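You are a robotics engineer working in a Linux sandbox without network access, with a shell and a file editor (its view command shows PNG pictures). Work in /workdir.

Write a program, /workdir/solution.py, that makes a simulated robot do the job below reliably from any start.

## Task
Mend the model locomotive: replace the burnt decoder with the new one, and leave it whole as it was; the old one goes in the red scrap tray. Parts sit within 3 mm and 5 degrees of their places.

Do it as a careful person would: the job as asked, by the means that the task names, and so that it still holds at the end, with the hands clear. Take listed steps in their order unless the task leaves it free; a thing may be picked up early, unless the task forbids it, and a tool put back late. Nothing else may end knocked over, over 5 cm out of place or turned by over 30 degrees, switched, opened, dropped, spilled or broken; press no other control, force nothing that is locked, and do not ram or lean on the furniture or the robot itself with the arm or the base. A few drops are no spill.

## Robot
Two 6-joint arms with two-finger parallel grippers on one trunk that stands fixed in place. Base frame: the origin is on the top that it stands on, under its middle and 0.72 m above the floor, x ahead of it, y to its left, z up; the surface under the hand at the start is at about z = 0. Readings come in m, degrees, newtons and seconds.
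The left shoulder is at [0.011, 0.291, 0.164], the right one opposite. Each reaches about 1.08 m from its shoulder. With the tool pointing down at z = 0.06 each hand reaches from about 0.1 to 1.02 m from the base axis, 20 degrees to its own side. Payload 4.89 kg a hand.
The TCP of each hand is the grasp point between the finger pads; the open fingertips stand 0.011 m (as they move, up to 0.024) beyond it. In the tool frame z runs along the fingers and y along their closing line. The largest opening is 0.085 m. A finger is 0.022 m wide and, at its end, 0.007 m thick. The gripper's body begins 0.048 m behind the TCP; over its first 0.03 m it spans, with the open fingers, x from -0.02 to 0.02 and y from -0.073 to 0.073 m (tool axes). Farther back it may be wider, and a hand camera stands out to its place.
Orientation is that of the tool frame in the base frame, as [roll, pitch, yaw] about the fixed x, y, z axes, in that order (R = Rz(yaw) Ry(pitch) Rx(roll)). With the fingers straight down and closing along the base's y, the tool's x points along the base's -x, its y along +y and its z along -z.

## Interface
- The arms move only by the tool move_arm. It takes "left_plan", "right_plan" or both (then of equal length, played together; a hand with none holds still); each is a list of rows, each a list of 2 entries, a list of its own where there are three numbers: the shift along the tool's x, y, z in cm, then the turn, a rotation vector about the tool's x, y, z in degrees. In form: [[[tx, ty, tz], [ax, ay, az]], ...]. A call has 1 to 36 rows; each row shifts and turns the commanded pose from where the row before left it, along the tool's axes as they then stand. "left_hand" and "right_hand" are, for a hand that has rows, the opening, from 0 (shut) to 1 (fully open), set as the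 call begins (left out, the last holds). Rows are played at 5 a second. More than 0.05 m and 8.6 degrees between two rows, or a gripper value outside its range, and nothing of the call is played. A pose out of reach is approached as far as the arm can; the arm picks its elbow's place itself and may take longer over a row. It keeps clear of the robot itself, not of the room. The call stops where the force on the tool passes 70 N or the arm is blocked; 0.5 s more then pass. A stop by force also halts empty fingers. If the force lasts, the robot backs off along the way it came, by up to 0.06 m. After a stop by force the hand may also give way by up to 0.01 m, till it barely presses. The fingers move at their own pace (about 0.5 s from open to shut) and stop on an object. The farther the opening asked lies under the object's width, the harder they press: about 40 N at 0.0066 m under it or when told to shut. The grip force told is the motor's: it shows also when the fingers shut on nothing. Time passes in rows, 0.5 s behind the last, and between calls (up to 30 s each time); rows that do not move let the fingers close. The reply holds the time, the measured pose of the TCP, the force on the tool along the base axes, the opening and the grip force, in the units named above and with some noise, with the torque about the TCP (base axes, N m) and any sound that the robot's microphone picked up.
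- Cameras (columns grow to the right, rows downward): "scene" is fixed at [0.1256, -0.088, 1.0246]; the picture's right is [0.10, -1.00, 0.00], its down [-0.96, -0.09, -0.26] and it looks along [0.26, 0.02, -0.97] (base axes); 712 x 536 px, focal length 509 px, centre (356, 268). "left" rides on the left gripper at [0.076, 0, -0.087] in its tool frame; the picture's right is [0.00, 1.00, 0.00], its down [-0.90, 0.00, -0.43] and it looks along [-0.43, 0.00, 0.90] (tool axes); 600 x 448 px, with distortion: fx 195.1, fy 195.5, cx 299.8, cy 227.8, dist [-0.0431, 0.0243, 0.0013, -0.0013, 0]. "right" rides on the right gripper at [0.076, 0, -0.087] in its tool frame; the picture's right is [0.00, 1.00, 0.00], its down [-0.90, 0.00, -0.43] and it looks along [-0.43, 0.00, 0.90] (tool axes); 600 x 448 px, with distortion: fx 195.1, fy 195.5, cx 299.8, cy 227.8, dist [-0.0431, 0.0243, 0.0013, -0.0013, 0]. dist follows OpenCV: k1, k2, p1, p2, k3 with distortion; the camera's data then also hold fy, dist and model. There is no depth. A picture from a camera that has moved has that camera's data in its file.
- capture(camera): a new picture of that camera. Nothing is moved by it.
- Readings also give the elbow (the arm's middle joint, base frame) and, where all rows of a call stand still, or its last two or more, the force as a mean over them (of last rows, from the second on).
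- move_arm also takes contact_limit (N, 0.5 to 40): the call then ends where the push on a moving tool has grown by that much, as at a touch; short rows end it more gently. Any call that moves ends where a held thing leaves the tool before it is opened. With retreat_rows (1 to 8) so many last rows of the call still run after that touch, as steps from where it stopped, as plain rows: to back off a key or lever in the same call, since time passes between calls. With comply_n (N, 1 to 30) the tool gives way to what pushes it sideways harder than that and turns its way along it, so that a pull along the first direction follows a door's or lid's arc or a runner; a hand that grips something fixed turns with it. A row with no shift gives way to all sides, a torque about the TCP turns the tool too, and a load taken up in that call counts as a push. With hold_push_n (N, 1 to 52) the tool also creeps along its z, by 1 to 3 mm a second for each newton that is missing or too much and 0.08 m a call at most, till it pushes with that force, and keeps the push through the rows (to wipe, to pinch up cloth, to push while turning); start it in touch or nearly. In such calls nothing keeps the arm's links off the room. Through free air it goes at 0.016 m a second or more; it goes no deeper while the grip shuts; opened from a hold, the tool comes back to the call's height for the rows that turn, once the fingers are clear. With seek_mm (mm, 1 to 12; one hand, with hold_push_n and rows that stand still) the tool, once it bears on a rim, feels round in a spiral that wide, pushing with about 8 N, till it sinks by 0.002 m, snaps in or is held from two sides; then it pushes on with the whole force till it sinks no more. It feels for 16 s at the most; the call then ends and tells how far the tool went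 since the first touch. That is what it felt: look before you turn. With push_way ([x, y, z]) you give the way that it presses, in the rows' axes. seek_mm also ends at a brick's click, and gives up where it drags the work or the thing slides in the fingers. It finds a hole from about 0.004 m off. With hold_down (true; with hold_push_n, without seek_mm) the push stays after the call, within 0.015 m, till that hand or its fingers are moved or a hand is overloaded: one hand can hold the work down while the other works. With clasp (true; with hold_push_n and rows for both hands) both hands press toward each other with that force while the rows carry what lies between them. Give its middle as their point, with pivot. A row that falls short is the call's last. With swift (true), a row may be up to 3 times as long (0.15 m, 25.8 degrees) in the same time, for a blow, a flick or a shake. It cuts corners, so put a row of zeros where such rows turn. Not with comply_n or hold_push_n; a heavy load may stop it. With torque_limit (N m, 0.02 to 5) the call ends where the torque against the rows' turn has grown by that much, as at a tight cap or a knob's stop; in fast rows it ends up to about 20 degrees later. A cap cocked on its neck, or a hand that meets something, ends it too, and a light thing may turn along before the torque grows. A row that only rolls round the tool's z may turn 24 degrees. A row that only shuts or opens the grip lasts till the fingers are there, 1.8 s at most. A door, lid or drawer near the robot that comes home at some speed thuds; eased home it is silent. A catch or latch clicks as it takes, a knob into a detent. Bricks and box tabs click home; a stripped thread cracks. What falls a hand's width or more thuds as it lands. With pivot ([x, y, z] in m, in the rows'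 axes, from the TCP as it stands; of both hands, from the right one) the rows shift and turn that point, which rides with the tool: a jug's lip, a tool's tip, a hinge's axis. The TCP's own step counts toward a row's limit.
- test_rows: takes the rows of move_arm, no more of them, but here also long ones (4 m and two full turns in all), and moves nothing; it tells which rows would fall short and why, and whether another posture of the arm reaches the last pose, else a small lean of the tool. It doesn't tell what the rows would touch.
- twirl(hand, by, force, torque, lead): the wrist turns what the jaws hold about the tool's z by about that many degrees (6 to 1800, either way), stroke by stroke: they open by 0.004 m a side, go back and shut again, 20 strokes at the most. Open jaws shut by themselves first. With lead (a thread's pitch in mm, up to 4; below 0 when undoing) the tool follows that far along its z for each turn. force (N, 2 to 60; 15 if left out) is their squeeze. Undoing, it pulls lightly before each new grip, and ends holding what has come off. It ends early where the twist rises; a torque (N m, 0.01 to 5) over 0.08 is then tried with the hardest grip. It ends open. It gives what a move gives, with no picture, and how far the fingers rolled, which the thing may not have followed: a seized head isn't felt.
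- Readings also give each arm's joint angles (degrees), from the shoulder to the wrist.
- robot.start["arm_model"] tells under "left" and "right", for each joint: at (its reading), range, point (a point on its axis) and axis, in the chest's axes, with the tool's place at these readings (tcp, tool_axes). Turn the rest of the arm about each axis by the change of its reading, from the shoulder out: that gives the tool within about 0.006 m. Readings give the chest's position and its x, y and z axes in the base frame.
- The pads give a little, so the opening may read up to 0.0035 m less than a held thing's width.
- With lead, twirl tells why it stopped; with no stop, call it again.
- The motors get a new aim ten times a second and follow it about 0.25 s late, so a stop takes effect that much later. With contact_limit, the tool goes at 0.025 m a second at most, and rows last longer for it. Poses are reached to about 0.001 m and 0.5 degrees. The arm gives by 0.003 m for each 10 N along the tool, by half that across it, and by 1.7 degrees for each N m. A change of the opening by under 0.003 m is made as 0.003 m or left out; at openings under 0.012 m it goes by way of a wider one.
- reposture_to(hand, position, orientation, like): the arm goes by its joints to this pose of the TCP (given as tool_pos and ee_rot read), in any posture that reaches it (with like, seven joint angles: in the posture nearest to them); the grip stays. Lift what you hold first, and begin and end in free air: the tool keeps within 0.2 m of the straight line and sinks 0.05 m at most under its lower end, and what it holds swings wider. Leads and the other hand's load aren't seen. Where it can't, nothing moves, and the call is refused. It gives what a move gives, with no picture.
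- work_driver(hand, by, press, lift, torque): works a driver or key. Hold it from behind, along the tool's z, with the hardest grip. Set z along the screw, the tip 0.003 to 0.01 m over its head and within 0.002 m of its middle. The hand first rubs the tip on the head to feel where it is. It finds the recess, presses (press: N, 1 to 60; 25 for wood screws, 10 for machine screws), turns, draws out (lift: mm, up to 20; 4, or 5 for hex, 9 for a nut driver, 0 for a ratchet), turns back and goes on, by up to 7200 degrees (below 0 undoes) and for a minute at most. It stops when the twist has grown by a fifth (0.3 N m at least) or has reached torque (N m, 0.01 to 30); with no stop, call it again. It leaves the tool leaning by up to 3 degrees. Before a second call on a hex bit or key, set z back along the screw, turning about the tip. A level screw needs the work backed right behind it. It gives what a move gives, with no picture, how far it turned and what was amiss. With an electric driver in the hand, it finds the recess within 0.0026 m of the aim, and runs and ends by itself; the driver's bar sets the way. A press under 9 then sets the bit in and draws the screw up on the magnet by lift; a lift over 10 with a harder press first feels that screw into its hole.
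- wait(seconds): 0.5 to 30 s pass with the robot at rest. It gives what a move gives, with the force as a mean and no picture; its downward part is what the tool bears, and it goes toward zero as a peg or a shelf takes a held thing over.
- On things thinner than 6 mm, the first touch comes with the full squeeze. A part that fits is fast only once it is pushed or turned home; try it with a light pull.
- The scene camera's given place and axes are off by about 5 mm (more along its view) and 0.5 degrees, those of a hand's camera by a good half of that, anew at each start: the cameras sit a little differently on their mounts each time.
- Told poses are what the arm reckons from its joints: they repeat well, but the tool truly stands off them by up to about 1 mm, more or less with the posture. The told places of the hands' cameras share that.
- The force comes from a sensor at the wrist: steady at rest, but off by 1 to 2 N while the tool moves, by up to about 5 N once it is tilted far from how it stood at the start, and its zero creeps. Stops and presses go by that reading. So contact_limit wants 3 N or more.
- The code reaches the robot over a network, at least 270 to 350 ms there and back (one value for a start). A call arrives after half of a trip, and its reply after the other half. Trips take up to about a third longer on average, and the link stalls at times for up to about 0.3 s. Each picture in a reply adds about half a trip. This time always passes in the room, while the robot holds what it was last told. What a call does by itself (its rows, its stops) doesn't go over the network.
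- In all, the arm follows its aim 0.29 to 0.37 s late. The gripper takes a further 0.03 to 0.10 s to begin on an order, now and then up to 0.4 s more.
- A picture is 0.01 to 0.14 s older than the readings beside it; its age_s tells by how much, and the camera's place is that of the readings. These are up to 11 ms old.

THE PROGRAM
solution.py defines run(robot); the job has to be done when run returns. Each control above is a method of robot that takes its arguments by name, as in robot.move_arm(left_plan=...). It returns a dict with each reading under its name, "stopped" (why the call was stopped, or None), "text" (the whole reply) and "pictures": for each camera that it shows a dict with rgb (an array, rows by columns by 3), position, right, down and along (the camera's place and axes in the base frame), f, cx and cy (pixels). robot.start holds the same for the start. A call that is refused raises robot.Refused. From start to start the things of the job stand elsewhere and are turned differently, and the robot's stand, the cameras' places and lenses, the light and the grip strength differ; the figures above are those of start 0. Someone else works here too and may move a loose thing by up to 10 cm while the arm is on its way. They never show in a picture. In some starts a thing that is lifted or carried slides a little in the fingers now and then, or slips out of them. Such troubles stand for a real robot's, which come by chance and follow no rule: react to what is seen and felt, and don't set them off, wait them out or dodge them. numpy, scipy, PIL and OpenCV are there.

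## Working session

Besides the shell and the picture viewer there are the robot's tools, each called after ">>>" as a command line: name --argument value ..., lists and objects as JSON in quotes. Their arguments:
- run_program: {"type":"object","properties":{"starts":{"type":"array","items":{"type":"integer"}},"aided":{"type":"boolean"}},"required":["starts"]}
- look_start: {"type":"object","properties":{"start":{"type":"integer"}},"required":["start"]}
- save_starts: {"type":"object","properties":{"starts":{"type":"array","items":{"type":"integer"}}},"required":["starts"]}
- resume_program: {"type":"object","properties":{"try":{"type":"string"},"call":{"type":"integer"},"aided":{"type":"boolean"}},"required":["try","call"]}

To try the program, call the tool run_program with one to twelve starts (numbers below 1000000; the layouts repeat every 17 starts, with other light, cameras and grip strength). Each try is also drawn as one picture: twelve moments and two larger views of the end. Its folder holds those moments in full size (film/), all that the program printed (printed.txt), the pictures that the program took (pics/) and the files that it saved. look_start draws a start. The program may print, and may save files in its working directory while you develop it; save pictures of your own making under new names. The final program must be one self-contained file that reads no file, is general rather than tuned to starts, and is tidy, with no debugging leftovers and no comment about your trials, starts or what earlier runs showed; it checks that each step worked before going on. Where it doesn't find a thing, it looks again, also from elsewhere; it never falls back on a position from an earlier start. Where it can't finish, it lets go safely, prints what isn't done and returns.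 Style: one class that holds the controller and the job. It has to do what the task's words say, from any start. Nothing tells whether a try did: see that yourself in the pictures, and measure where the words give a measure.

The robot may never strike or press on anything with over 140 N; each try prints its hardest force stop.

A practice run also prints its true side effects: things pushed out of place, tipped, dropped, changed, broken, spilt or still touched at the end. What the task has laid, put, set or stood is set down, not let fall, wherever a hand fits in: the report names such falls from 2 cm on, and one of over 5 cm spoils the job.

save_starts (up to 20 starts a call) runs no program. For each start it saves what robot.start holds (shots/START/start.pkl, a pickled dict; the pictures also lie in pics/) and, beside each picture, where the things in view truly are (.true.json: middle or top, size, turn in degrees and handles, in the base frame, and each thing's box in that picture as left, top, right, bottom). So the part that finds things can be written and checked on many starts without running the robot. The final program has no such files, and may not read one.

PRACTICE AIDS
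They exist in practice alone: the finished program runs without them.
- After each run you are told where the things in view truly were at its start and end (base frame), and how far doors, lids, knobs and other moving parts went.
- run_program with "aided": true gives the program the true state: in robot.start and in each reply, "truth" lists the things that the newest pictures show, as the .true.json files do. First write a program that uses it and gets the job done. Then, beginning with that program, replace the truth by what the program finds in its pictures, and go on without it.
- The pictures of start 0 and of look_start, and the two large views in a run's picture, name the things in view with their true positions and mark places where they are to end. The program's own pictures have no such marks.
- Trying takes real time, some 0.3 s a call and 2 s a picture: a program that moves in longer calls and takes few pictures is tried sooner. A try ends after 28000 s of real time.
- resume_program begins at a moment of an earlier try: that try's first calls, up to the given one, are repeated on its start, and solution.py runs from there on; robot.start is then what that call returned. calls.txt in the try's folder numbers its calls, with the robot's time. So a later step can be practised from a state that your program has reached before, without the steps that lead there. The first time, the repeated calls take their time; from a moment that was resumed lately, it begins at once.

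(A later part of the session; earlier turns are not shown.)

```bash
cd /workdir && cat src/0_head.py src/1_motion.py
```

```text
"""Replaces the burnt decoder of a model locomotive, working with the left arm and the camera on its hand.

Every thing is modelled as a few coloured boxes. The models are matched to the pictures to find the things,
and the same boxes keep the arm clear of them. A step that goes wrong raises RuntimeError and is begun afresh
from what is then seen. Poses are 4 x 4 matrices; lengths are in m and angles in degrees, unless noted.
"""
import re
from itertools import product
from types import SimpleNamespace

import cv2
import numpy as np
from scipy import ndimage
from scipy.sparse.csgraph import dijkstra
from scipy.spatial.distance import cdist
from scipy.spatial.transform import Rotation

MM = 0.001
X, Y, Z = np.eye(3)
WIDE_OPEN = 0.085
HOVER = 0.035  # the height over a grip or a place from which the hand comes straight down


# Poses

def turned(vector):
    """Rotation matrix of a rotation vector."""
    return cv2.Rodrigues(np.radians(np.asarray(vector, float)))[0]


def turn_of(matrix):
    """Rotation vector of a rotation matrix or a pose."""
    return Rotation.from_matrix(matrix[:3, :3]).as_rotvec(degrees=True)


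def frame(place=(0, 0, 0), axes=np.eye(3)):
    pose = np.eye(4)
    pose[:3, :3], pose[:3, 3] = axes, place
    return pose


def inverse(pose):
    return frame(-pose[:3, :3].T @ pose[:3, 3], pose[:3, :3].T)


def carried(pose, points):
    """Points of a thing's own frame, as they lie when it has that pose."""
    return np.asarray(points) @ pose[:3, :3].T + pose[:3, 3]


def raised(pose, height):
    return frame(Z * height) @ pose


def nudged(pose, change, axes=np.eye(3)):
    """The pose shifted by change[:3] (mm) along the axes and turned by change[3:] about its own origin."""
    return frame(pose[:3, 3] + axes @ change[:3] * MM, turned(axes @ change[3:]) @ pose[:3, :3])


def heading(pose):
    return np.degrees(np.arctan2(pose[1, 0], pose[0, 0]))


def facing(tool):
    """The yaw toward which a tool's camera looks."""
    return np.degrees(np.arctan2(-tool[0, 1], tool[1, 1]))


def tilt(pose):
    return np.degrees(np.arccos(np.clip(pose[2, 2], -1, 1)))


def wrapped(angle):
    return (angle + 180) % 360 - 180


def apart(a, b):
    """Distance and angle between two poses."""
    return np.linalg.norm(a[:3, 3] - b[:3, 3]), np.linalg.norm(turn_of(inverse(a) @ b))


def pointing_down(yaw, lean=0):
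    """Tool axes with the camera looking toward yaw; a positive lean lifts the camera."""
    return turned(Z * yaw) @ turned(Y * (180 + lean))


def between(start, goal, step, about=0):
    """Poses along a straight line, at most a step apart, turning round the vertical by about so many degrees."""
    change = goal[:3, :3] @ start[:3, :3].T
    _, _, z, w = Rotation.from_matrix(change).as_quat()
    spin = about + wrapped(2 * np.degrees(np.arctan2(z, w)) - about)
    lean, shift = turn_of(turned(-Z * spin) @ change), goal[:3, 3] - start[:3, 3]
    count = 1 + int(max(np.linalg.norm(shift) / step, np.hypot(spin, np.linalg.norm(lean)) / 7.5))
    return [frame(start[:3, 3] + shift * t, turned(Z * spin * t) @ turned(lean * t) @ start[:3, :3])
            for t in np.arange(1, count + 1) / count]


# Shapes and clearance

def reach_of_tips(opening):
    """How far the fingertips stand beyond the TCP; they advance as they shut."""
    return np.sqrt(0.057 ** 2 - (opening / 2 - 0.0055) ** 2) - 0.0324


def moved(poses, spheres):
    """Spheres (x, y, z, radius) carried to a pose, or to each of many."""
    centres = spheres[:, :3] @ np.swapaxes(poses[..., :3, :3], -1, -2) + poses[..., None, :3, 3]
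    return np.concatenate([centres, np.broadcast_to(spheres[:, 3:], (*centres.shape[:-1], 1))], -1)


def lowest(spheres):
    return (spheres[..., 2] - spheres[..., 3]).min(-1)


def gap(spheres, solids, balls):
    """The least distance of each set of spheres from the balls and the solids, each a pose and its boxes."""
    def outside(points, parts):
        out = np.maximum(parts[:, 0] - points[:, None], points[:, None] - parts[:, 1])
        return (np.linalg.norm(np.maximum(out, 0), axis=2) + np.minimum(out.max(2), 0)).min(1)

    centres, radii = spheres[..., :3].reshape(-1, 3), spheres[..., 3].ravel()
    gaps = (cdist(centres, balls[:, :3]) - balls[:, 3]).min(1, initial=1)
    for pose, parts in solids:
        local = carried(inverse(pose), centres)
        margin = radii[:, None] + 0.04
        near = np.all((local > parts.min((0, 1)) - margin) & (local < parts.max((0, 1)) + margin), 1)
        gaps[near] = np.minimum(gaps[near], outside(local[near], parts))
    return np.minimum(gaps - radii, 0.04).reshape(spheres.shape[:-1]).min(-1)


def arm_spheres(corners):
    """Spheres along an arm's links, from the corners of its middle line: shoulder, elbow (2), wrist (3), hand."""
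    links = ((0.06, 12, 0), (0.06, 4, 0), (0.042, 14, 0), (0.044, 5, 0.15), (0.044, 4, 0.15), (0.044, 5, 0.1))
    spheres = []
    for start, end, (radius, count, overhang) in zip(corners, corners[1:], links):
        centres = np.linspace(start + overhang * (start - end), end, count, axis=-2)
        spheres.append(np.concatenate([centres, np.full_like(centres[..., :1], radius)], -1))
    return np.concatenate(spheres, -2)


def filled(shape):
    """Points all through a model, as spheres without a radius."""
    grids = [product(*[np.linspace(a, b, 2 + int((b - a) / 0.016)) for a, b in box.T], [0]) for box in shape.boxes]
    return np.array([point for grid in grids for point in grid])


def resting(name, pose, floor=0):
    """The pose, lowered or raised till the named thing touches a floor."""
    return raised(pose, floor - lowest(moved(pose, filled(MODELS[name]))))


def boxes(*limits):
    """Boxes from (x0, x1, y0, y1, z0, z1) in mm, as an array [box, low or high, axis] in m."""
    return np.array(limits, float).reshape(-1, 3, 2).transpose(0, 2, 1) * MM


def cast(parts, origin, directions):
    """How many times its direction each ray goes till it meets each box: [box, ...], infinite for a miss."""
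    pace = 1 / np.moveaxis(directions + 1e-9, -1, 0).astype(np.float32, order="C")
    reaches = []
    for box in parts:
        low, high = (np.moveaxis(np.atleast_2d(corner - origin), -1, 0).astype(np.float32) * pace for corner in box)
        enter, leave = np.minimum(low, high).max(0), np.maximum(low, high).min(0)
        reaches.append(np.where((enter <= leave) & (leave > 0), enter, np.inf))
    return np.array(reaches)


# Looks

def lettering(word):
    """The ink of a decoder's label, 0.25 mm a pixel, less what looks the same when turned half round."""
    canvas = cv2.putText(np.zeros((200, 900), np.uint8), word, (20, 150), cv2.FONT_HERSHEY_SIMPLEX, 5, 255, 22)
    left, top, width, height = cv2.boundingRect(canvas)
    ink = cv2.resize(np.float32(canvas[top:top + height, left:left + width]), (75, 10), interpolation=cv2.INTER_AREA)
    ink = cv2.GaussianBlur(np.pad(ink, ((11, 12), (7, 7))), (0, 0), 1.3)
    ink -= ink[::-1, ::-1].copy()
    ink -= cv2.GaussianBlur(ink, (0, 0), 14)
    return ink / np.linalg.norm(ink)


def sort_colours(rgb):
    """For each colour, every pixel's vote for (above 0) or against it, with the picture balanced by the mat's green."""
    smooth = cv2.GaussianBlur(rgb, (3, 3), 0.6).astype(np.float32)
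    for _ in range(2):
        hue, saturation, value = cv2.split(cv2.cvtColor(smooth, cv2.COLOR_RGB2HSV))
        green = (hue > 110) & (hue < 192) & (saturation > 0.14) & (value > 35)
        if green.mean() > 0.05:
            smooth *= np.float32([101, 140, 119]) / np.median(smooth[green], 0)
    hue = wrapped(hue)
    vivid, neutral = (saturation > 0.45) & (value > 45), (saturation < 0.24) & ~green
    blue = (hue > -153) & (hue < -85) & (saturation > np.where(hue < -145, 0.42, 0.27)) & (value > 55)
    rosy = ~vivid & (hue > -50) & (hue < 15)
    masks = dict(green=green, blue=blue, grey=neutral, pale=neutral & (value > 100),
                 white=(saturation < 0.3) & ~green & (value > 125), dark=(saturation < 0.55) & ~green & (value < 110),
                 red=vivid & (np.abs(hue) < 13), orange=vivid & (hue >= 13) & (hue < 40),
                 yellow=vivid & (hue >= 40) & (hue < 72), pink=rosy & (saturation > 0.1) & (value > 125))
    votes = {colour: 2 * mask.astype(np.int8) - 1 for colour, mask in masks.items()}

    # Pixels in deep shade or in glare abstain; the small chimney counts sixfold, as it tells the hood's top.
    glare = (value > 150) & (np.abs(hue - 15) < 15) & (saturation > 0.14) & (saturation < 0.6) & ~masks["orange"]
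    votes["blue"][~blue & (hue > -160) & (hue < -20) & (saturation > 0.27) & (value < 125)] = 0
    votes["pink"][~masks["pink"] & (rosy & (value > 70) | (rgb[..., 0] > 250))] = 0
    votes["orange"][glare] = 0
    votes["chimney"] = 6 * np.maximum(votes["dark"], votes["grey"]) * ~glare
    votes["label"] = np.where(masks["white"], 1, np.where(blue | vivid | (value < 58), -1, 0)).astype(np.int8)
    return dict(votes, any=0 * votes["dark"])


def model(*parts):
    """A thing as boxes. A part is (colour, rounding of its edges in mm or None if they are not measured, limits)."""
    return SimpleNamespace(parts=parts, colours=[part[0] for part in parts], boxes=boxes(*[part[2] for part in parts]))


# Weights of red, green and blue in which a part of this colour is brighter than what lies around it.
TINTS = dict(orange=(1, -0.4, -0.6), blue=(-0.5, -0.5, 1), yellow=(0.5, 0.5, -1), green=(-0.5, 1, -0.5),
             label=(0.7, 0.3, 0), grey=(1, -1.4, 0.4), pale=(0.8, -0.8, 0.8), pink=(1, -1, 0))

# A thing is sought by the colour of its first box. The second box of a loose part is what stands out from its body.
DECODER = (("blue", 1, (-14.8, 14.8, -8.8, 8.8, -6, 6)),                            # body
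           ("dark", None, (-6.5, 6.5, -3.5, 3.5, -12, -6)),                         # plug
           ("label", 0, (-11.5, 11.5, -5, 5, 6, 6.1)))
MODELS = {
    "chassis": model(("orange", None, (-76, -28, -25, 25, 52, 106)),                # cab
                     ("pale", 2.3, (-78.7, -27.2, -27.5, 27.5, 105.4, 111)),        # roof
                     ("grey", 1.1, (-114.8, 114.8, -47.9, 47.9, 0, 11)),            # stand
                     ("grey", None, (-82, 82, -27, 27, 10, 52)),                    # frame
                     ("yellow", 0.3, (82, 84.2, -28.1, 28.1, 25, 51.5)),            # buffer beams
                     ("yellow", None, (-84, -82, -28, 28, 25, 51.5)),
                     ("green", 0, (29.9, 60, -14.1, 14.1, 52, 52.8)),               # circuit board
                     ("grey", None, (37.5, 56.5, -6.5, 6.5, 52, 61)),               # socket
                     ("any", None, (-16, 29, -9, 9, 52, 70)),                       # motor
                     ("grey", None, (-95, 95, -5, 5, 10, 36)),                      # couplings
                     ("grey", None, (63, 68, -17, 17, 52, 58)),                     # bars that locate the hood
                     ("grey", None, (-21, -16, -17, 17, 52, 58))),
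    "hood": model(("orange", 0.2, (-49.25, 49.25, -20.2, 20.2, -19, 19.4)),
                  ("chimney", None, (-2, 2, -2, 2, 19, 30)),
                  ("any", None, (-49.3, 49.3, -15, 15, -11, 13)),                   # grilles
                  ("any", None, (-46, 46, -20.25, 20.25, -16, -12)),                # stripes
                  ("any", None, (-46, 46, -17, 17, -19.05, 0))),                    # hollow
    "new decoder": model(*DECODER),
    "old decoder": model(*DECODER,
                         ("any", None, (-4, 16, -10, 10, 6, 6.5)),                  # scorch mark
                         ("dark", None, (0, 12, -6, 6, 6, 6.6))),
    "tray": model(("red", None, (-60, 60, -45, 45, 0, 4)),
                  ("red", None, (-60, -57, -45, 45, 0, 26)), ("red", None, (57, 60, -45, 45, 0, 26)),
                  ("red", None, (-60, 60, -45, -42, 0, 26)), ("red", None, (-60, 60, 42, 45, 0, 26))),
    "holder": model(("pink", 0.5, (-40, 40, -30, 30, 0, 12))),
    "leaflet": model(*[("any", None, (19 * step, 207, -212, 212, 0, 33.5 * (step + 1))) for step in range(8)]),
}
LEAFLET_FOOT = model(("white", None, (0, 25, -210, 210, 0, 1)), ("green", None, (-12, 20, -240, 240, -1, 0)))
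MAST = boxes((-110, 75, -50, 50, 0, 130), (-60, 25, -35, 35, 0, 1200))

# Where the parts belong on the chassis, in mm.
SEATS = {"hood": np.array([24.2, 0, 71]), "old decoder": np.array([47, 0, 67]), "new decoder": np.array([47, 0, 67])}
TWINS = {"old decoder": "new decoder", "new decoder": "old decoder"}
HALF_TURN = frame(axes=turned(Z * 180))
LOOKOUT = frame((0.29, -0.03, 0.36), pointing_down(0))

# How far (mm along, degrees about x, y, z) a pose may be from its estimate.
STANDING = np.array([10, 10, 0, 0, 0, 10])
LOOSE = np.array([5, 5, 5, 15, 15, 15])
IN_HAND = np.array([1.5, 0.3, 6, 0.3, 8, 0.5])
MOUNT = np.array([3, 3, 5, 0.4, 0.4, 0.4])
    def __init__(self, robot):
        self.robot, self.state, self.arms = robot, robot.start, robot.start["arm_model"]
        self.chest = frame(self.state["chest position"], np.array(self.state["chest axes"]).T)
        self.camera = (inverse(self.tool()) @ self.camera_pose(self.state["pictures"]["left"]))[:3, 3]
        self.mount = np.eye(4)                     # how the camera truly sits, against its told place
        self.fixtures = {"mast": (np.eye(4), MAST)}
        self.idle_arm = self.right_arm()
        self.poses = {}                            # things at rest
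        self.released = {}                         # parts as the hand last left them
        self.fitted = ["old decoder", "hood"]      # parts on the chassis
        self.held, self.in_hand, self.held_width = None, None, 0
        self.latched = False                       # whether the last sound of a catch was its snap
        self.failed_grips = []                     # tool poses where the part now wanted could not be taken

    # What is where

    def shape(self, name, ignore=()):
        """A thing's model; that of the chassis includes the parts on it."""
        if name != "chassis":
            return MODELS[name]
        extras = [(colour, rounding, np.add(limits, np.repeat(SEATS[part], 2)))
                  for part in self.fitted if part not in ignore for colour, rounding, limits in MODELS[part].parts]
        return model(*MODELS[name].parts, *extras)

    def solids(self, ignore=()):
        """The pose and the boxes of all that stands in the arm's way."""
        things = [(pose, self.shape(name, ignore).boxes) for name, pose in self.poses.items() if name not in ignore]
        return things + list(self.fixtures.values())

    def seat(self, name):
        return self.poses["chassis"] @ frame(SEATS[name] * MM)

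    def pose_of(self, name):
        return self.seat(name) if name in self.fitted else self.poses[name]

    # Kinematics and clearance

    def tool(self, hand="left"):
        axes = Rotation.from_euler("xyz", self.state[hand + "_ee_rot"], degrees=True).as_matrix()
        return frame(self.state[hand + "_tool_pos"], axes)

    def joints(self, hand="left"):
        return np.array(self.state[hand + "_joint angles"], float)

    def width(self):
        return self.state["left_gripper_width"]

    def below_lookout(self):
        return LOOKOUT[2, 3] - self.tool()[2, 3]

    def chain(self, hand, angles):
        """The joints' points and axes and the tool's pose at these joint angles."""
        arm, pose, points, axes = self.arms[hand], self.chest, [], []
        for point, axis, change in zip(np.array(arm["point"]), np.array(arm["axis"]), angles - arm["at"]):
            points.append(carried(pose, point))
            axes.append(pose[:3, :3] @ axis)
            turn = turned(axis * change)
            pose = pose @ frame(point - turn @ point, turn)
        return np.array(points), np.array(axes), pose @ frame(arm["tcp"], np.array(arm["tool_axes"]).T)

    def column(self, hand):
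        """Spheres over the base of an arm."""
        top = carried(self.chest, self.arms[hand]["point"][0])
        return np.linspace([*top[:2], 0, 0.075], [*top, 0.07], 6)

    def right_arm(self):
        """Spheres over the right arm as it stands."""
        (base, shoulder, _, elbow, wrist1, wrist2, _), axes, tool = self.chain("right", self.joints("right"))
        corners = [shoulder, elbow + axes[1] * ((shoulder - elbow) @ axes[1]), elbow, wrist1, wrist2,
                   carried(tool, Z * carried(inverse(tool), wrist2)[2]), tool[:3, 3]]
        housing = np.linspace([*base, 0.065], [*base + 1.15 * (shoulder - base), 0.065], 5)
        return np.vstack([self.column("right"), housing, arm_spheres(corners)])

    def left_arm(self, tools):
        """The left arm in its usual posture at each of many tool poses.

        Returns its spheres, a measure of the room left to the joints' limits, and the yaw wound up in the wrist.
        """
        arm = self.arms["left"]
        points, (_, across, *_, roll, _) = np.array(arm["point"]), np.array(arm["axis"])
        aside = np.abs((points - points[0]) @ across)
        upper, fore = (np.linalg.norm(np.cross(points[k] - points[i], across)) for i, k in ((1, 3), (3, 4)))
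        base, (x, y, z, tcp) = carried(self.chest, points[0]), np.moveaxis(tools[:, :3], 2, 0)
        crossing = tcp - z * ((arm["tcp"] - points[5]) @ arm["tool_axes"][2])
        radius = np.linalg.norm((crossing - base)[:, :2], axis=1)
        bearing = np.arctan2(*(crossing - base).T[1::-1]) + np.arcsin(np.minimum(aside[5] / radius, 1))
        ahead = np.c_[np.cos(bearing), np.sin(bearing), 0 * bearing]
        right = np.cross(ahead, Z)
        bend = np.linalg.norm(np.cross(right, z), axis=1)
        link = np.cross(right, z) / np.maximum(bend, 0.01)[:, None]
        wrist = crossing - link * abs((points[6] - points[5]) @ roll) - aside[5] * right
        span = np.linalg.norm(wrist - base, axis=1, keepdims=True)
        along, way = (upper ** 2 - fore ** 2 + span ** 2) / (2 * span), (wrist - base) / span
        elbow = base + way * along + np.cross(right, way) * np.sqrt(np.maximum(upper ** 2 - along ** 2, 0))
        corners = [base + aside[1] * right, elbow + aside[1] * right, elbow + aside[3] * right,
                   wrist + aside[4] * right, wrist + aside[5] * right, crossing, tcp - 0.105 * z]
        twist = np.degrees(np.arctan2(-np.sum(link * y, 1), -np.sum(link * x, 1)))
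        limits = [np.sum((elbow - base) * ahead, 1) + 0.55 * upper,     # leaning back
                  upper + fore - 0.015 - span[:, 0],                    # stretched out
                  span[:, 0] - 0.14,                                    # folded up
                  radius - aside[5] - 0.03,                             # over its own base
                  bend - 0.35,                                          # wrist straight
                  (arm["range"][6][1] - 4 - np.abs(twist)) / 100]       # wrist wound up
        return arm_spheres(corners), np.min(limits, 0), twist + np.degrees(bearing)

    def hand_spheres(self, opening):
        """Spheres in the tool frame that cover fingers, knuckles and camera."""
        tip, pad = reach_of_tips(opening), opening / 2
        finger = [(x, pad + 0.0035, tip - back, 0.0035)
                  for x in (-0.0075, 0, 0.0075) for back in (0.0035, 0.011, 0.019)]
        finger += [(x, pad + 0.009, tip - back, 0.009) for x in (-0.005, 0.005) for back in (0.031, 0.043)]
        finger += [(0, pad * 0.7 + 0.026, tip - 0.06, 0.018), (0, pad * 0.35 + 0.04, -0.068, 0.022)]
        body = [(0, 0, -0.068, 0.022), (*self.camera - 0.012 * Z, 0.032), (0.045, 0, -0.12, 0.025)]
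        return np.vstack([finger, np.array(finger) * [1, -1, 1, 1], body])

    def hand_and_load(self, opening):
        spheres = self.hand_spheres(opening)
        return np.vstack([spheres, moved(self.in_hand, filled(MODELS[self.held]))]) if self.held else spheres

    def hand_room(self, tools, hand, solids):
        """The room round the hand at each pose; the controller keeps it well away from the robot itself."""
        spheres, robot = moved(tools, hand), np.vstack([self.idle_arm, self.column("left")]) + [0, 0, 0, 0.014]
        return np.minimum(gap(spheres, solids, robot), lowest(spheres) + MM)

    def arm_room(self, tools, solids):
        """The room round the left arm at each pose, beyond a margin."""
        spheres, to_limits, _ = self.left_arm(tools)
        return np.minimum(np.minimum(gap(spheres, solids, self.idle_arm), lowest(spheres)) - 0.012, to_limits)

    def fits(self, tools, hand, margin, solids):
        """Whether hand and arm are clear at each pose."""
        return (self.hand_room(tools, hand, solids) > margin) & (self.arm_room(tools, solids) > 0)

    # Motion

    def rows(self, poses, hand="left"):
        """The controller's rows for a way through the poses."""
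        steps = [inverse(a) @ b for a, b in zip([self.tool(hand)] + poses, poses)]
        return [[(step[:3, 3] * 100).tolist(), turn_of(step).tolist()] for step in steps]

    def play(self, poses, hand="left", opening=None, **options):
        """Leads the tool through the poses and returns why it stopped early, or None."""
        rows = self.rows(poses, hand)
        if opening is not None:
            options[hand + "_hand"] = float(np.clip(opening / WIDE_OPEN, 0, 1))
        for first in range(0, len(rows), 36):
            self.state = self.robot.move_arm(**{hand + "_plan": rows[first:first + 36]}, **options)
            for sound in re.findall(r"snap|pop", " ".join(re.findall(r"heard:.*", self.state["text"]))):
                self.latched = sound == "snap"
            if self.held and self.width() < self.held_width - 4 * MM:
                raise RuntimeError(f"the {self.note_slip()} slipped in the fingers")
            if self.state["stopped"]:
                return self.state["stopped"]
        return None

    def note_slip(self):
        """The fingers have shut further: their load has fallen, or hangs from their tips. Returns its name."""
        name = self.held
        if self.width() > 3 * MM:
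            self.in_hand, self.held_width = frame(Z * 0.03) @ self.in_hand, self.width()
        else:
            self.held = None
            self.poses[name] = self.released[name] = resting(name, self.tool() @ self.in_hand)
        return name

    def go(self, poses, **options):
        if self.play(poses, **options):
            raise RuntimeError(f"the arm was stopped ({self.state['stopped']})")

    def slide(self, goal, step=0.015, **options):
        self.go(between(self.tool(), goal, step) + [goal] * 2, **options)

    def settle(self, goal):
        """Comes to a pose in free air, to within a fraction of a millimetre."""
        for _ in range(2):
            distance, angle = apart(self.tool(), goal)
            if distance > 0.3 * MM or angle > 0.4:
                self.slide(goal, 0.005)
        if apart(self.tool(), goal)[0] > 2 * MM:
            raise RuntimeError("the arm fell short of its aim")

    def feel_down(self, goal, beyond):
        """Lowers the tool to a pose and beyond till it touches. Returns how far above the pose it stopped."""
        near = raised(goal, min(8 * MM, self.tool()[2, 3] - goal[2, 3]))
        self.play(between(self.tool(), near, 3 * MM) + between(near, raised(goal, -beyond), MM), contact_limit=4)
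        return self.tool()[2, 3] - goal[2, 3]

    def grip(self, opening):
        self.play([self.tool()] * 4, opening=opening)

    def route(self, goal, opening=None):
        """A short clear way to a pose, by points over its ends and over the mat's middle; None if there is none.

        Where an end lacks the wanted margin, the way goes straight up or down there.
        """
        hand, solids = self.hand_and_load(opening or self.width()), self.solids()
        step, margin = (0.025, 0.02) if self.held else (0.035, 0.015)

        def room(tools):
            return np.minimum(self.arm_room(tools, solids), self.hand_room(tools, hand, solids) - margin)

        ends = (self.tool(), goal)
        rises = [0, 0.02, 0.04, 0.07, 0.1, 0.14, 0.19, 0.25]
        hubs = [frame(place, turned(Z * swing) @ end[:3, :3]) for place, end, swing
                in product(product((0.24, 0.36), (-0.15, 0.08), (0.14, 0.24, 0.34)), ends, (-25, 25))]
        nodes = np.array([raised(end, rise) for rise in rises for end in ends] + hubs)
        lack, yaws = np.minimum(room(nodes), 0), self.left_arm(nodes)[2]
        usable = lack >= np.r_[np.tile(lack[:2], len(rises)), np.zeros(len(hubs))] - MM
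        usable[1] = lack[1] > -margin
        stack = np.r_[np.tile([-1, -2], len(rises)), np.arange(len(hubs))]
        costs = cdist(nodes[:, :3, 3], nodes[:, :3, 3]) + np.abs(yaws - yaws[:, None]) / 1000 + 0.03
        costs -= 60 * (stack != stack[:, None]) * (lack + lack[:, None])
        costs[~usable], costs[:, ~usable], legs = np.inf, np.inf, {}

        # The legs of the cheapest way are checked one by one; a blocked leg is struck out and the way sought anew.
        while (towards := dijkstra(costs, indices=1, return_predecessors=True)[1])[0] >= 0:
            poses, a = [], 0
            while a != 1:
                b = towards[a]
                if (a, b) not in legs:
                    legs[a, b] = between(nodes[a], nodes[b], step, yaws[b] - yaws[a])
                    least = np.linspace(lack[a], lack[b], len(legs[a, b]) + 1)[1:] - 2 * MM
                    if np.any(room(np.array(legs[a, b])) < least):
                        costs[b, a] = np.inf
                        break
                poses, a = poses + legs[a, b] + [nodes[b]], b
            else:
                return poses
        return None

    def can_reach(self, goal, opening=None):
        """Whether a clear way leads to above a pose, and the robot confirms that it can follow it down to there."""
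        poses = self.route(raised(goal, HOVER), opening)
        return bool(poses) and "fall short" not in self.robot.test_rows(
            left_plan=self.rows(poses[::-1 - len(poses) // 30][::-1] + [goal]))["text"]

    def travel(self, goal):
        poses = self.route(goal)
        if poses is None:
            raise RuntimeError("there is no clear way for the arm")
        self.go(poses)

    def park_idle_arm(self):
        """Stands the right arm upright and turns its shoulder away from the work."""
        start = self.joints("right")
        folded = np.array([min(start[0], -30), -33, 0, 82, 49, 90, start[6]])
        away = np.r_[-140, folded[1:]]
        upright = np.array([-140, -8, 0, 26, 18, 90, start[6]])
        way = np.vstack([np.linspace(start, folded, 14), np.linspace(folded, away, 18), np.linspace(away, upright, 10)])
        poses = [self.chain("right", angles)[2] for angles in way]
        offset = inverse(poses[0]) @ self.tool("right")
        poses = [pose @ offset for pose in poses]
        if self.play(poses, "right"):
            reached = np.argmin(np.abs(way - self.joints("right")).max(1))
            self.play(between(self.tool("right"), poses[max(reached - 3, 0)], 0.03), "right")
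        self.idle_arm = self.right_arm()
```

```bash
cd /workdir && cat src/2_vision.py
```

```text
    # Pictures

    def snapshot(self):
        """A picture from the hand's camera, with its colours sorted and its geometry."""
        picture = self.robot.capture(camera="left")["pictures"]["left"]
        pad, tip = self.width() / 2 / MM, reach_of_tips(self.width()) / MM
        finger = [(-12.5, 12.5, pad - 0.5, pad + 16, tip - 40, tip + 1.5), (-21, 21, pad - 2, 85, -140, tip - 22)]
        mirrored = [(x0, x1, -y1, -y0, z0, z1) for x0, x1, y0, y1, z0, z1 in finger]
        screens = [(self.tool(), boxes(*finger, *mirrored, (-40, 40, -60, 60, -140, -62)))]
        lens = [[picture["f"], 0, picture["cx"]], [0, picture.get("fy", picture["f"]), picture["cy"]], [0, 0, 1]]
        return SimpleNamespace(rgb=picture["rgb"].astype(np.float32), colours=sort_colours(picture["rgb"]),
                               told=self.camera_pose(picture), tool=self.tool(), gripper=screens,
                               lens=np.array(lens, float), bend=np.array(picture.get("dist", np.zeros(5)), float),
                               load=self.held and (self.held, self.tool() @ self.in_hand))

    @staticmethod
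    def camera_pose(picture):
        axes = np.array([picture["right"], picture["down"], picture["along"]]).T
        return frame(picture["position"], Rotation.from_matrix(axes).as_matrix())

    def eye(self, view):
        """The camera's true pose in a picture."""
        return view.told @ self.mount

    def pixels(self, view, points, eye=None):
        """Where points show in a picture."""
        local = carried(inverse(self.eye(view) if eye is None else eye), points)
        x, y = np.moveaxis(local[..., :2] / np.maximum(local[..., 2:], MM), -1, 0)
        k1, k2, p1, p2, _ = view.bend
        r2 = x * x + y * y
        swell = 1 + k1 * r2 + k2 * r2 * r2
        bent = np.stack([x * swell + 2 * p1 * x * y + p2 * (r2 + 2 * x * x),
                         y * swell + 2 * p2 * x * y + p1 * (r2 + 2 * y * y)], -1)
        return bent * view.lens.diagonal()[:2] + view.lens[:2, 2]

    def rays(self, view, pixels):
        """The directions in which the pixels look."""
        flat = cv2.undistortPoints(np.asarray(pixels, float).reshape(-1, 1, 2), view.lens, view.bend)[:, 0]
        directions = np.c_[flat, np.ones(len(flat))] @ self.eye(view)[:3, :3].T
        return directions / np.linalg.norm(directions, axis=1, keepdims=True)

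    def on_level(self, view, pixels, height):
        """Where the rays through the pixels meet a level plane."""
        origin, rays = self.eye(view)[:3, 3], self.rays(view, pixels)
        return origin + rays * (height - origin[2]) / np.minimum(rays[:, 2:], -0.05)

    @staticmethod
    def unhidden(origin, points, screens):
        """Which points none of the screens, each a pose and its boxes, hides from the origin."""
        seen = np.ones(len(points), bool)
        for pose, parts in screens:
            start = carried(inverse(pose), origin)
            seen &= cast(parts, start, carried(inverse(pose), points) - start).min(0, initial=1) > 0.985
        return seen

    def screens(self, view, name):
        """All that may hide the named thing in a picture."""
        load = [(view.load[1], MODELS[view.load[0]].boxes)] if view.load and view.load[0] != name else []
        return view.gripper + load + self.solids([name])

    # Finding things by their colours

    def blobs(self, name, view):
        """Middles of the patches of a thing's main colour that no other known thing explains, the largest first."""
        colour = MODELS[name].colours[0]
        mask = cv2.morphologyEx(np.uint8(view.colours[colour] > 0), cv2.MORPH_OPEN, np.ones((2, 2)))
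        if not len(rows):
            return []
        origin, ground = self.eye(view)[:3, 3], self.on_level(view, np.c_[columns, rows], 0)
        alike = [(pose, self.shape(other).boxes[[c == colour or other == "leaflet" for c in self.shape(other).colours]])
                 for other, pose in [*self.poses.items(), *filter(None, [view.load])] if other != name]
        alike = [(pose, parts + [[-4 * MM], [4 * MM]]) for pose, parts in alike]
        keep = self.unhidden(origin, ground, view.gripper + alike + list(self.fixtures.values()))
        mask[rows, columns] = keep & (ground[:, 0] > -0.03) & (np.abs(ground[:, 1]) < 0.7)
        _, labels = cv2.connectedComponents(cv2.dilate(mask, np.ones((5, 5))))
        size = np.prod(np.diff(MODELS[name].boxes[0], axis=0)[0, :2])
        found = []
        for label in range(1, labels.max() + 1):
            spots = np.argwhere((labels == label) & (mask > 0))[:, ::-1]
            area = len(spots) * (origin[2] / view.lens[0, 0]) ** 2
            if 0.12 * size < area < 15 * size:
                found.append((len(spots), spots.mean(0)))
        return [middle for _, middle in sorted(found, key=lambda blob: -blob[0])]

    def samples(self, name, view, middle, radius, count):
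        """Rays round a point, through pixels where nothing else hides the named thing, and the colours seen there."""
        origin = self.eye(view)[:3, 3]
        ball = middle + radius * np.array(list(product((-1, 0, 1), repeat=3))) / 1.2
        spots, limit = self.pixels(view, ball), np.array(view.rgb.shape[1::-1]) - 1
        low, high = spots.min(0).clip(0, limit), spots.max(0).clip(0, limit)
        stride = max(1.0, np.sqrt(np.prod(high - low) / count))
        spots = np.mgrid[low[0]:high[0] + 0.5:stride, low[1]:high[1] + 0.5:stride].reshape(2, -1).T.astype(int)
        rays = self.rays(view, spots)
        depth = np.minimum(np.linalg.norm(middle - origin), origin[2] / np.maximum(-rays[:, 2:], 0.05))
        keep = self.unhidden(origin, origin + rays * (depth - 0.012), self.screens(view, name))
        columns, rows = spots[keep].T
        return origin, rays[keep], {colour: votes[rows, columns] for colour, votes in view.colours.items()}

    @staticmethod
    def agreement(shape, poses, sample):
        """For each pose: the votes of the sampled pixels for it less those against it, and all votes cast."""
        origin, rays, seen = sample
        starts = np.einsum("nji,nj->ni", poses[:, :3, :3], origin - poses[:, :3, 3])
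        reaches = cast(shape.boxes, starts[:, None], rays @ poses[:, :3, :3])
        votes = np.array([seen[colour] for colour in shape.colours])[reaches.argmin(0), np.arange(len(rays))]
        votes *= np.isfinite(reaches.min(0))
        return votes.sum(1), np.abs(votes).sum(1)

    def match(self, shape, seeds, samples, spread):
        """The pose that fits the colours best, found by varying the best seeds less and less."""
        poses, random = np.array(seeds), np.random.default_rng(0)
        for scale in (1, 0.7, 0.5, 0.35, 0.2, 0.1, 0):
            scores = sum(self.agreement(shape, poses, sample)[0] for sample in samples)
            best = poses[np.argsort(-scores)[:int(4 + 16 * scale)]]
            changes = random.normal(size=(len(best), 12, 6)) * spread * scale
            poses = np.array([*best, *[nudged(pose, change) for pose, some in zip(best, changes) for change in some]])
        return best[0]

    def likeness(self, name, pose, view, enough=20):
        """From 1, where a picture shows the thing just at that pose, down to -1; nearer to 0 the less is in sight."""
        shape = self.shape(name)
        sample = self.samples(name, view, pose[:3, 3], np.linalg.norm(shape.boxes, axis=2).max(), 2500)
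        score, covered = self.agreement(shape, pose[None], sample)
        return score[0] / max(covered[0], enough)

    # Measuring things by their edges

    def outline(self, name, pose, view, reach):
        """Seeks a thing's edges within reach (pixels) of where the pose puts them.

        Returns rows of: model point (3), the edge's normal in the picture (2), its place along that normal, a weight.
        """
        shape, eye = self.shape(name), self.eye(view)[:3, 3]
        origin, found = carried(inverse(pose), eye), [np.zeros((0, 7))]
        for index, ((colour, rounding, _), box) in enumerate(zip(shape.parts, shape.boxes)):
            is_flat = box[1, 2] - box[0, 2] < MM
            if rounding is None or (is_flat and origin[2] - box[1, 2] < 0.25 * np.linalg.norm(origin - box.mean(0))):
                continue
            points, outward, along = self.silhouette(box, rounding * MM, origin, view.lens[0, 0])
            pixel = np.linalg.norm(points - origin, axis=1, keepdims=True) / view.lens[0, 0]
            screens = [(pose, np.delete(shape.boxes, index, 0)), *self.screens(view, name)]
            spots = self.pixels(view, carried(pose, points))
            seen = np.all((spots > reach + 4) & (spots < np.array(view.rgb.shape[1::-1]) - reach - 5), 1)
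            for side in (-1.5, 1.5):
                seen &= self.unhidden(eye, carried(pose, points + side * pixel * outward), screens)
            if seen.any():
                points, spots = points[seen], spots[seen]
                tangents = self.pixels(view, carried(pose, points + along[seen] * MM)) - spots
                normals = tangents[:, ::-1] * [1, -1] / np.linalg.norm(tangents, axis=1, keepdims=True)
                away = self.pixels(view, carried(pose, points + outward[seen] * MM)) - spots
                normals *= np.sign(np.sum(normals * away, 1, keepdims=True))
                offsets, weights = self.steepest_fall(view.rgb @ np.float32(TINTS[colour]), spots, normals, reach)
                weights /= 1 + (0.3 * rounding * MM / pixel[seen, 0]) ** 2
                found.append(np.c_[points, normals, np.sum(spots * normals, 1) + offsets, weights])
        return np.vstack(found)

    @staticmethod
    def silhouette(box, rounding, origin, focal):
        """Points on the outline of a rounded box seen from the origin, with their outward and along-edge directions."""
        core = box + [[rounding], [-rounding]]
        in_sight, rows = np.array([origin < core[0], origin > core[1]]), [np.zeros((0, 9))]
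        for (a, b, c), side_b, side_c in product(((0, 1, 2), (1, 2, 0), (2, 0, 1)), (0, 1), (0, 1)):
            ends = core.copy()
            ends[:, b], ends[:, c] = core[side_b, b], core[side_c, c]
            sight = (ends - origin) / np.linalg.norm(ends - origin, axis=1, keepdims=True)
            length = focal * np.linalg.norm(sight[1] - sight[0])
            if in_sight[side_b, b] != in_sight[side_c, c] and length > 6:
                inset = (ends[1] - ends[0]) * 2.2 / length
                line = np.linspace(ends[0] + inset, ends[1] - inset, int(min(length / 2, 40)))
                normal = np.cross(np.eye(3)[a], line[0] - origin)
                normal *= np.sign(normal @ (line[0] - box.mean(0))) / np.linalg.norm(normal)
                rows.append(np.c_[line + rounding * normal, np.tile(np.r_[normal, np.eye(3)[a]], (len(line), 1))])
        return np.hsplit(np.vstack(rows), 3)

    @staticmethod
    def steepest_fall(image, spots, normals, reach):
        """How far along each normal the image falls most steeply, and a weight for how clearly."""
        steps, rows = np.arange(-reach - 2, reach + 2.01, 0.25), np.arange(len(spots))
        grid, tangents = spots[:, None] + steps[:, None] * normals[:, None], normals[:, None, ::-1] * [1, -1]
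        profile = np.mean([cv2.remap(image, np.float32(grid + aside * tangents), None, cv2.INTER_CUBIC)
                           for aside in (-0.8, 0, 0.8)], 0)
        fall = -4 * ndimage.gaussian_filter1d(profile, 2.4, axis=1, order=1, mode="nearest")
        is_peak = (fall[:, 1:-1] >= fall[:, :-2]) & (fall[:, 1:-1] >= fall[:, 2:])
        peak = 1 + np.argmax(is_peak * fall[:, 1:-1] * np.exp(-0.5 * (steps[1:-1] / (reach + 1)) ** 2), 1)
        left, top, right = (fall[rows, peak + k] for k in (-1, 0, 1))
        offsets = steps[peak] + 0.125 * ((left - right) / np.minimum(left - 2 * top + right, -1e-6)).clip(-1, 1)
        return offsets, ((top - 4) / 10).clip(0, 1) * (np.abs(offsets) < reach)

    def fit(self, name, pose, views, spread, axes=np.eye(3), mount_spread=np.zeros(6), reach=5):
        """Refines a pose, and the camera's mount if it has a spread, by the thing's edges.

        Returns the pose and the share of the edges that it meets in the picture where that is least.
        """
        spreads, mount, change = np.r_[spread, mount_spread], self.mount, np.zeros(12)

        def placed(change):
            return nudged(pose, (change * spreads)[:6], axes), nudged(mount, (change * spreads)[6:])

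        def misses(change):
            thing, camera = placed(change)
            spots = [self.pixels(view, carried(thing, rows[:, :3]), view.told @ camera)
                     for view, rows in zip(views, edges)]
            found = np.vstack(edges)
            return np.sum(np.vstack(spots) * found[:, 3:5], 1) - found[:, 5]

        for reach in np.geomspace(reach, 1.5, 5):
            edges = [self.outline(name, placed(change)[0], view, reach) for view in views]
            trust = np.concatenate([rows[:, 6] for rows in edges])
            slopes = np.array([(misses(change + 0.01 * unit) - misses(change)) / 0.01 for unit in np.eye(12)])
            for _ in range(4):
                miss = misses(change)
                weighted = slopes * trust / (1 + (5 * miss / reach) ** 2)
                change -= np.linalg.solve(weighted @ slopes.T + np.eye(12), weighted @ miss + change)
            self.mount = placed(change)[1]
        met = np.split((np.abs(misses(change)) < 0.8) & (trust > 0.05), np.cumsum([len(rows) for rows in edges])[:-1])
        return placed(change)[0], min(some.sum() / max(len(some), 10) for some in met)

    # Recognising things

    def recognise(self, name, views):
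        """Finds a thing in the pictures, as near to its last known place as it can. Returns whether it did."""
        shape, known, is_loose = self.shape(name), self.poses.get(name), name in SEATS
        radius = 1.3 * np.linalg.norm(shape.boxes[..., :2], axis=2).max()
        turns = [turned(Z * yaw) for yaw in range(0, 360, 10)]
        for place in self.likely_places(name, views)[:4]:
            samples = [self.samples(name, view, place, radius, 600 if is_loose else 1200) for view in views]
            if is_loose:
                seeds = [frame(place, axes) for axes in [*turns, *Rotation.random(600, 0).as_matrix()]]
                pose = self.match(shape, seeds, samples, np.r_[[130 * radius] * 3, LOOSE[3:]])
                pose = self.which_way_up(name, pose, views)
            else:
                seeds = [frame(place * [1, 1, 0], axes) @ frame(X * radius * shift)
                         for axes in turns for shift in (0, 0.2, 0.4)]
                pose = self.match(shape, seeds + [known] * (known is not None), samples, STANDING)
            if name in TWINS:
                own, twin = (sum(self.agreement(MODELS[which], np.array([pose, pose @ HALF_TURN]), sample)[0]
                                 for sample in samples).max() for which in (name, TWINS[name]))
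                if twin > 1.2 * own:
                    continue
            if min(self.likeness(name, pose, view) for view in views) > (0.25 if name in ("tray", "holder") else 0.4):
                self.poses[name] = self.as_it_pointed(name, pose)
                return True
        return False

    def as_it_pointed(self, name, pose):
        """A thing whose ends look alike is taken to point about the same way as before."""
        former = self.released.get(name, self.poses.get(name, pose))
        is_reversed = name not in ("chassis", "old decoder") and pose[:3, 0] @ former[:3, 0] < 0
        return pose @ HALF_TURN if is_reversed else pose

    def likely_places(self, name, views):
        """Where the patches of a thing's colour lie, those nearest to its last known place first."""
        leads = [(view, self.rays(view, spots)) for view in views if (spots := self.blobs(name, view))]

        def at_height(height):
            return [origin + ray * (height - origin[2]) / ray[2]
                    for view, rays in leads for ray in rays for origin in [self.eye(view)[:3, 3]]]

        places = at_height(0.08 if name == "chassis" else 0.015)
        if name in SEATS:
            places += [place for place in at_height(0.07) if np.linalg.norm(place - self.seat("hood")[:3, 3]) < 0.09]
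        if name in self.poses:
            known = self.poses[name][:3, 3] + Z * 0.08 * (name == "chassis")
            places = sorted([known, *places], key=lambda place: np.linalg.norm(place - known))
        if name in SEATS:
            places = [self.triangulate(leads, place) for place in places]
        return [place for index, place in enumerate(places)
                if all(np.linalg.norm(place - other) > 0.015 for other in places[:index])]

    def which_way_up(self, name, pose, views):
        """A part looks much alike when rolled by quarter turns, so each is fitted and the likest is taken."""
        known = self.poses.get(name, np.eye(4))
        guesses = [pose @ frame(axes=turned(X * roll)) for roll in (0, 90, 180, 270)]
        guesses += [frame(pose[:3, 3], turned(Z * heading(pose)))] + [known] * int(apart(pose, known)[0] < 0.03)

        def merit(pose, share):
            distance, angle = apart(pose, known)
            is_unmoved = distance < 4 * MM and angle < 10
            likeness = np.mean([self.likeness(name, pose, view) for view in views])
            return likeness + 0.2 * share + 0.04 * pose[2, 2] + 0.03 * is_unmoved

        return max((self.fit(name, guess, views, LOOSE) for guess in guesses), key=lambda fitted: merit(*fitted))[0]

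    def triangulate(self, leads, place):
        """The point where the rays to one patch cross, starting from a guess."""
        for _ in range(2):
            normal, right = 1e-3 * np.eye(3), 1e-3 * place
            for view, rays in leads:
                origin = self.eye(view)[:3, 3]
                ray = rays[np.argmax(np.abs(rays @ (place - origin)))]
                across = np.eye(3) - np.outer(ray, ray)
                if np.linalg.norm(across @ (place - origin)) < 0.07:
                    normal, right = normal + across, right + across @ origin
            place = np.linalg.solve(normal, right)
        return place

    def find_wall_and_leaflet(self, view):
        """The wall stands where the mat ends; the leaflet's foot is a white strip with mat before and beside it."""
        mat = cv2.morphologyEx(np.uint8(view.colours["green"] > 0), cv2.MORPH_OPEN, np.ones((7, 7)))
        wall = np.percentile(self.on_level(view, np.argwhere(mat)[::7, ::-1], 0)[:, 0], 99.8)
        self.fixtures["wall"] = frame(X * wall), boxes((0, 500, -1000, 1000, 0, 1000))
        sample = self.samples("leaflet", view, np.array([wall - 0.2, 0, 0]), 0.33, 12000)
        seeds = [frame((wall - back, y, 0), turned(Z * yaw)) for back, y, yaw
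                 in product(np.arange(0.18, 0.33, 0.02), np.arange(-0.3, 0.31, 0.05), range(-20, 21, 10))]
        pose = self.match(LEAFLET_FOOT, seeds, [sample], np.array([10, 25, 0, 0, 0, 4]))
        score, covered = self.agreement(LEAFLET_FOOT, pose[None], sample)
        if score[0] > 0.4 * max(covered[0], 50):
            self.poses["leaflet"] = pose

    def read_label(self, views):
        """Turns the new decoder's pose so that its label reads along x. Returns how clear the reading was."""
        name, ink, verdict = "new decoder", lettering("DECODER"), 0
        grid = np.stack([*np.meshgrid(np.linspace(-11, 11, 89), np.linspace(4, -4, 33)), np.full((33, 89), 6)], -1) * MM
        for view in views:
            origin = carried(inverse(self.poses[name]), self.eye(view)[:3, 3])
            if origin[2] > 0.6 * np.linalg.norm(origin):
                pose, _ = self.fit(name, self.poses[name], [view], np.ones(6), reach=2)
                spots = np.float32(self.pixels(view, carried(pose, grid)))
                label = cv2.remap(view.rgb.mean(2), spots, None, cv2.INTER_CUBIC)
                verdict -= np.sum(label * ink) / (label[8:-8, 6:-6].std() * 36 + 1)
        if verdict < 0:
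            self.poses[name] = self.poses[name] @ HALF_TURN
        return abs(verdict)

    # Looking

    def glance(self, besides=None):
        """Takes a picture, and follows up the things in it that no longer stand where they were."""
        view = self.snapshot()
        for name in set(self.poses) - {"leaflet", besides}:
            if self.likeness(name, self.poses[name], view, 150) < -0.3:
                self.recognise(name, [view])
        return view

    def look_at(self, point, distance, name=None, earlier=()):
        """Takes a picture of a point from a clear place unlike those of the earlier pictures, if there is one."""
        hand, solids = self.hand_and_load(self.width()), self.solids()
        aim = np.array([-0.05 if self.held == "hood" else -0.28, 0, 1])
        former = [self.rays(view, self.pixels(view, point))[0] for view in earlier]
        options, yaw_now = [], self.left_arm(self.tool()[None])[2]
        for far, yaw, lean in product((1, 1.25, 1.6), range(0, 360, 15), (-10, 5, 25)):
            axes = pointing_down(facing(self.tool()) + yaw, lean)
            sight = axes @ aim / np.linalg.norm(aim)
            if all(sight @ other < 0.96 for other in former):
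                novelty = min([abs(wrapped(facing(axes) - facing(view.tool))) for view in earlier] + [90])
                tool = frame(point - sight * distance * far - axes @ self.camera, axes)
                options.append((4 * far + lean / 40 - novelty / 50, tool))
        costs, tools = map(np.array, zip(*options))
        costs += np.abs(self.left_arm(tools)[2] - yaw_now) / 200
        costs += 10 * ~self.unhidden(point, (tools @ frame(self.camera))[:, :3, 3], self.solids([name]))
        usable = np.flatnonzero(self.fits(tools, hand, 0.02, solids))
        for tool in tools[usable[np.argsort(costs[usable])[:5]]]:
            if poses := self.route(tool):
                self.go(poses)
                return self.glance(name)
        return None

    def survey(self):
        """Looks over the whole mat from above."""
        for shift, lean in (((0, 0, 0), -5), ((-0.04, -0.15, -0.02), 5), ((-0.02, 0.13, 0), -5)):
            self.travel(frame(LOOKOUT[:3, 3] + shift, pointing_down(0, lean)))
            view = self.glance()
            if "leaflet" not in self.poses:
                self.find_wall_and_leaflet(view)
            wanted = [name for name in ("chassis", "tray", "holder") if name not in self.poses]
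            if all([self.recognise(name, [view]) for name in wanted]) and "leaflet" in self.poses:
                return

    def search(self, name):
        """Looks for a thing, first at likely places and then all over the mat. Returns the picture that shows it."""
        likely = [self.poses[other][:2, 3] for other in (name, "holder", "chassis", "tray") if other in self.poses]
        for x, y in likely + list(product((0.2, 0.38, 0.56), (-0.4, -0.2, 0, 0.2))):
            view = self.look_at(np.array([x, y, 0.015]), 0.22, name) or self.look_at(np.array([x, y, 0.12]), 0.17, name)
            if view and self.recognise(name, [view]):
                return view
        raise RuntimeError(f"the {name} was not found")

    def examine(self, name, count):
        """Measures a thing from so many sides and returns the pictures. Follows it or searches if it has moved."""
        views, distance = [], {"chassis": 0.18, "tray": 0.2, "hood": 0.16}.get(name, 0.125)
        for _ in range(count + 4):
            view = None
            if name in self.poses:
                middle = self.poses[name][:3, 3] + Z * {"chassis": 0.07, "tray": 0.02}.get(name, 0)
                view = self.look_at(middle, distance, name, views)
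            if view and self.recognise(name, views + [view]):
                views.append(view)
            elif view and views and self.recognise(name, [view]):
                views = [view]
            else:
                views = [self.search(name)]
            if len(views) == count:
                if name in SEATS:
                    self.measure_neighbours(name, views)
                return views
        raise RuntimeError(f"the {name} could not be measured")

    def measure_neighbours(self, name, views):
        """Refines the places of the things that stand near a loose part, as the fingers must pass between them."""
        for other in {"chassis", "tray", "holder"} & set(self.poses):
            pose = self.poses[other]
            seen = [view for view in views if self.likeness(other, pose, view, 400) > 0.3]
            if seen and apart(pose, self.poses[name])[0] < 0.15:
                if other == "tray":
                    samples = [self.samples(other, view, pose[:3, 3], 0.09, 3000) for view in seen]
                    self.poses[other] = self.match(MODELS[other], [pose], samples, STANDING / 3)
                else:
                    self.poses[other], _ = self.fit(other, pose, seen, STANDING / 3, reach=7)

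    def confirm(self, name, view):
        """Makes sure by a picture that a thing is still where it was, and refines its place; else finds it anew."""
        pose = self.poses[name]
        if self.likeness(name, pose, view) > 0.2:
            if name == "tray":
                return
            refined, share = self.fit(name, pose, [view], STANDING * [0.3, 0.3, 0, 0, 0, 0.2])
            if share > 0.4:
                self.poses[name] = refined
                return
        self.examine(name, 1)
        raise RuntimeError(f"the {name} was no longer where it had been")

    def check_load(self, view):
        """Measures how the held thing sits in the fingers, as it may have slid. Returns whether it could."""
        name, tool = self.held, self.tool()
        pose = tool @ self.in_hand
        sample = self.samples(name, view, pose[:3, 3], 1.5 * np.linalg.norm(MODELS[name].boxes, axis=2).max(), 1500)
        slid = np.array([raised(pose, -drop) for drop in np.arange(0, 0.025, MM)])
        guess = slid[np.argmax(self.agreement(MODELS[name], slid, sample)[0])]
        pose, share = self.fit(name, guess, [view], IN_HAND, tool[:3, :3], reach=4)
        if share > 0.4:
            self.in_hand = inverse(tool) @ pose
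        return share > 0.4

    def calibrate(self):
        """Finds how the camera sits on its mount, from pictures all round the locomotive."""
        for _ in range(3):
            views = self.examine("chassis", 4)
            for reach in (10, 3):
                self.poses["chassis"], share = self.fit("chassis", self.poses["chassis"], views, STANDING,
                                                        mount_spread=MOUNT, reach=reach)
            if share > 0.55:
                return
            self.mount = np.eye(4)
        raise RuntimeError("the camera could not be calibrated")
```

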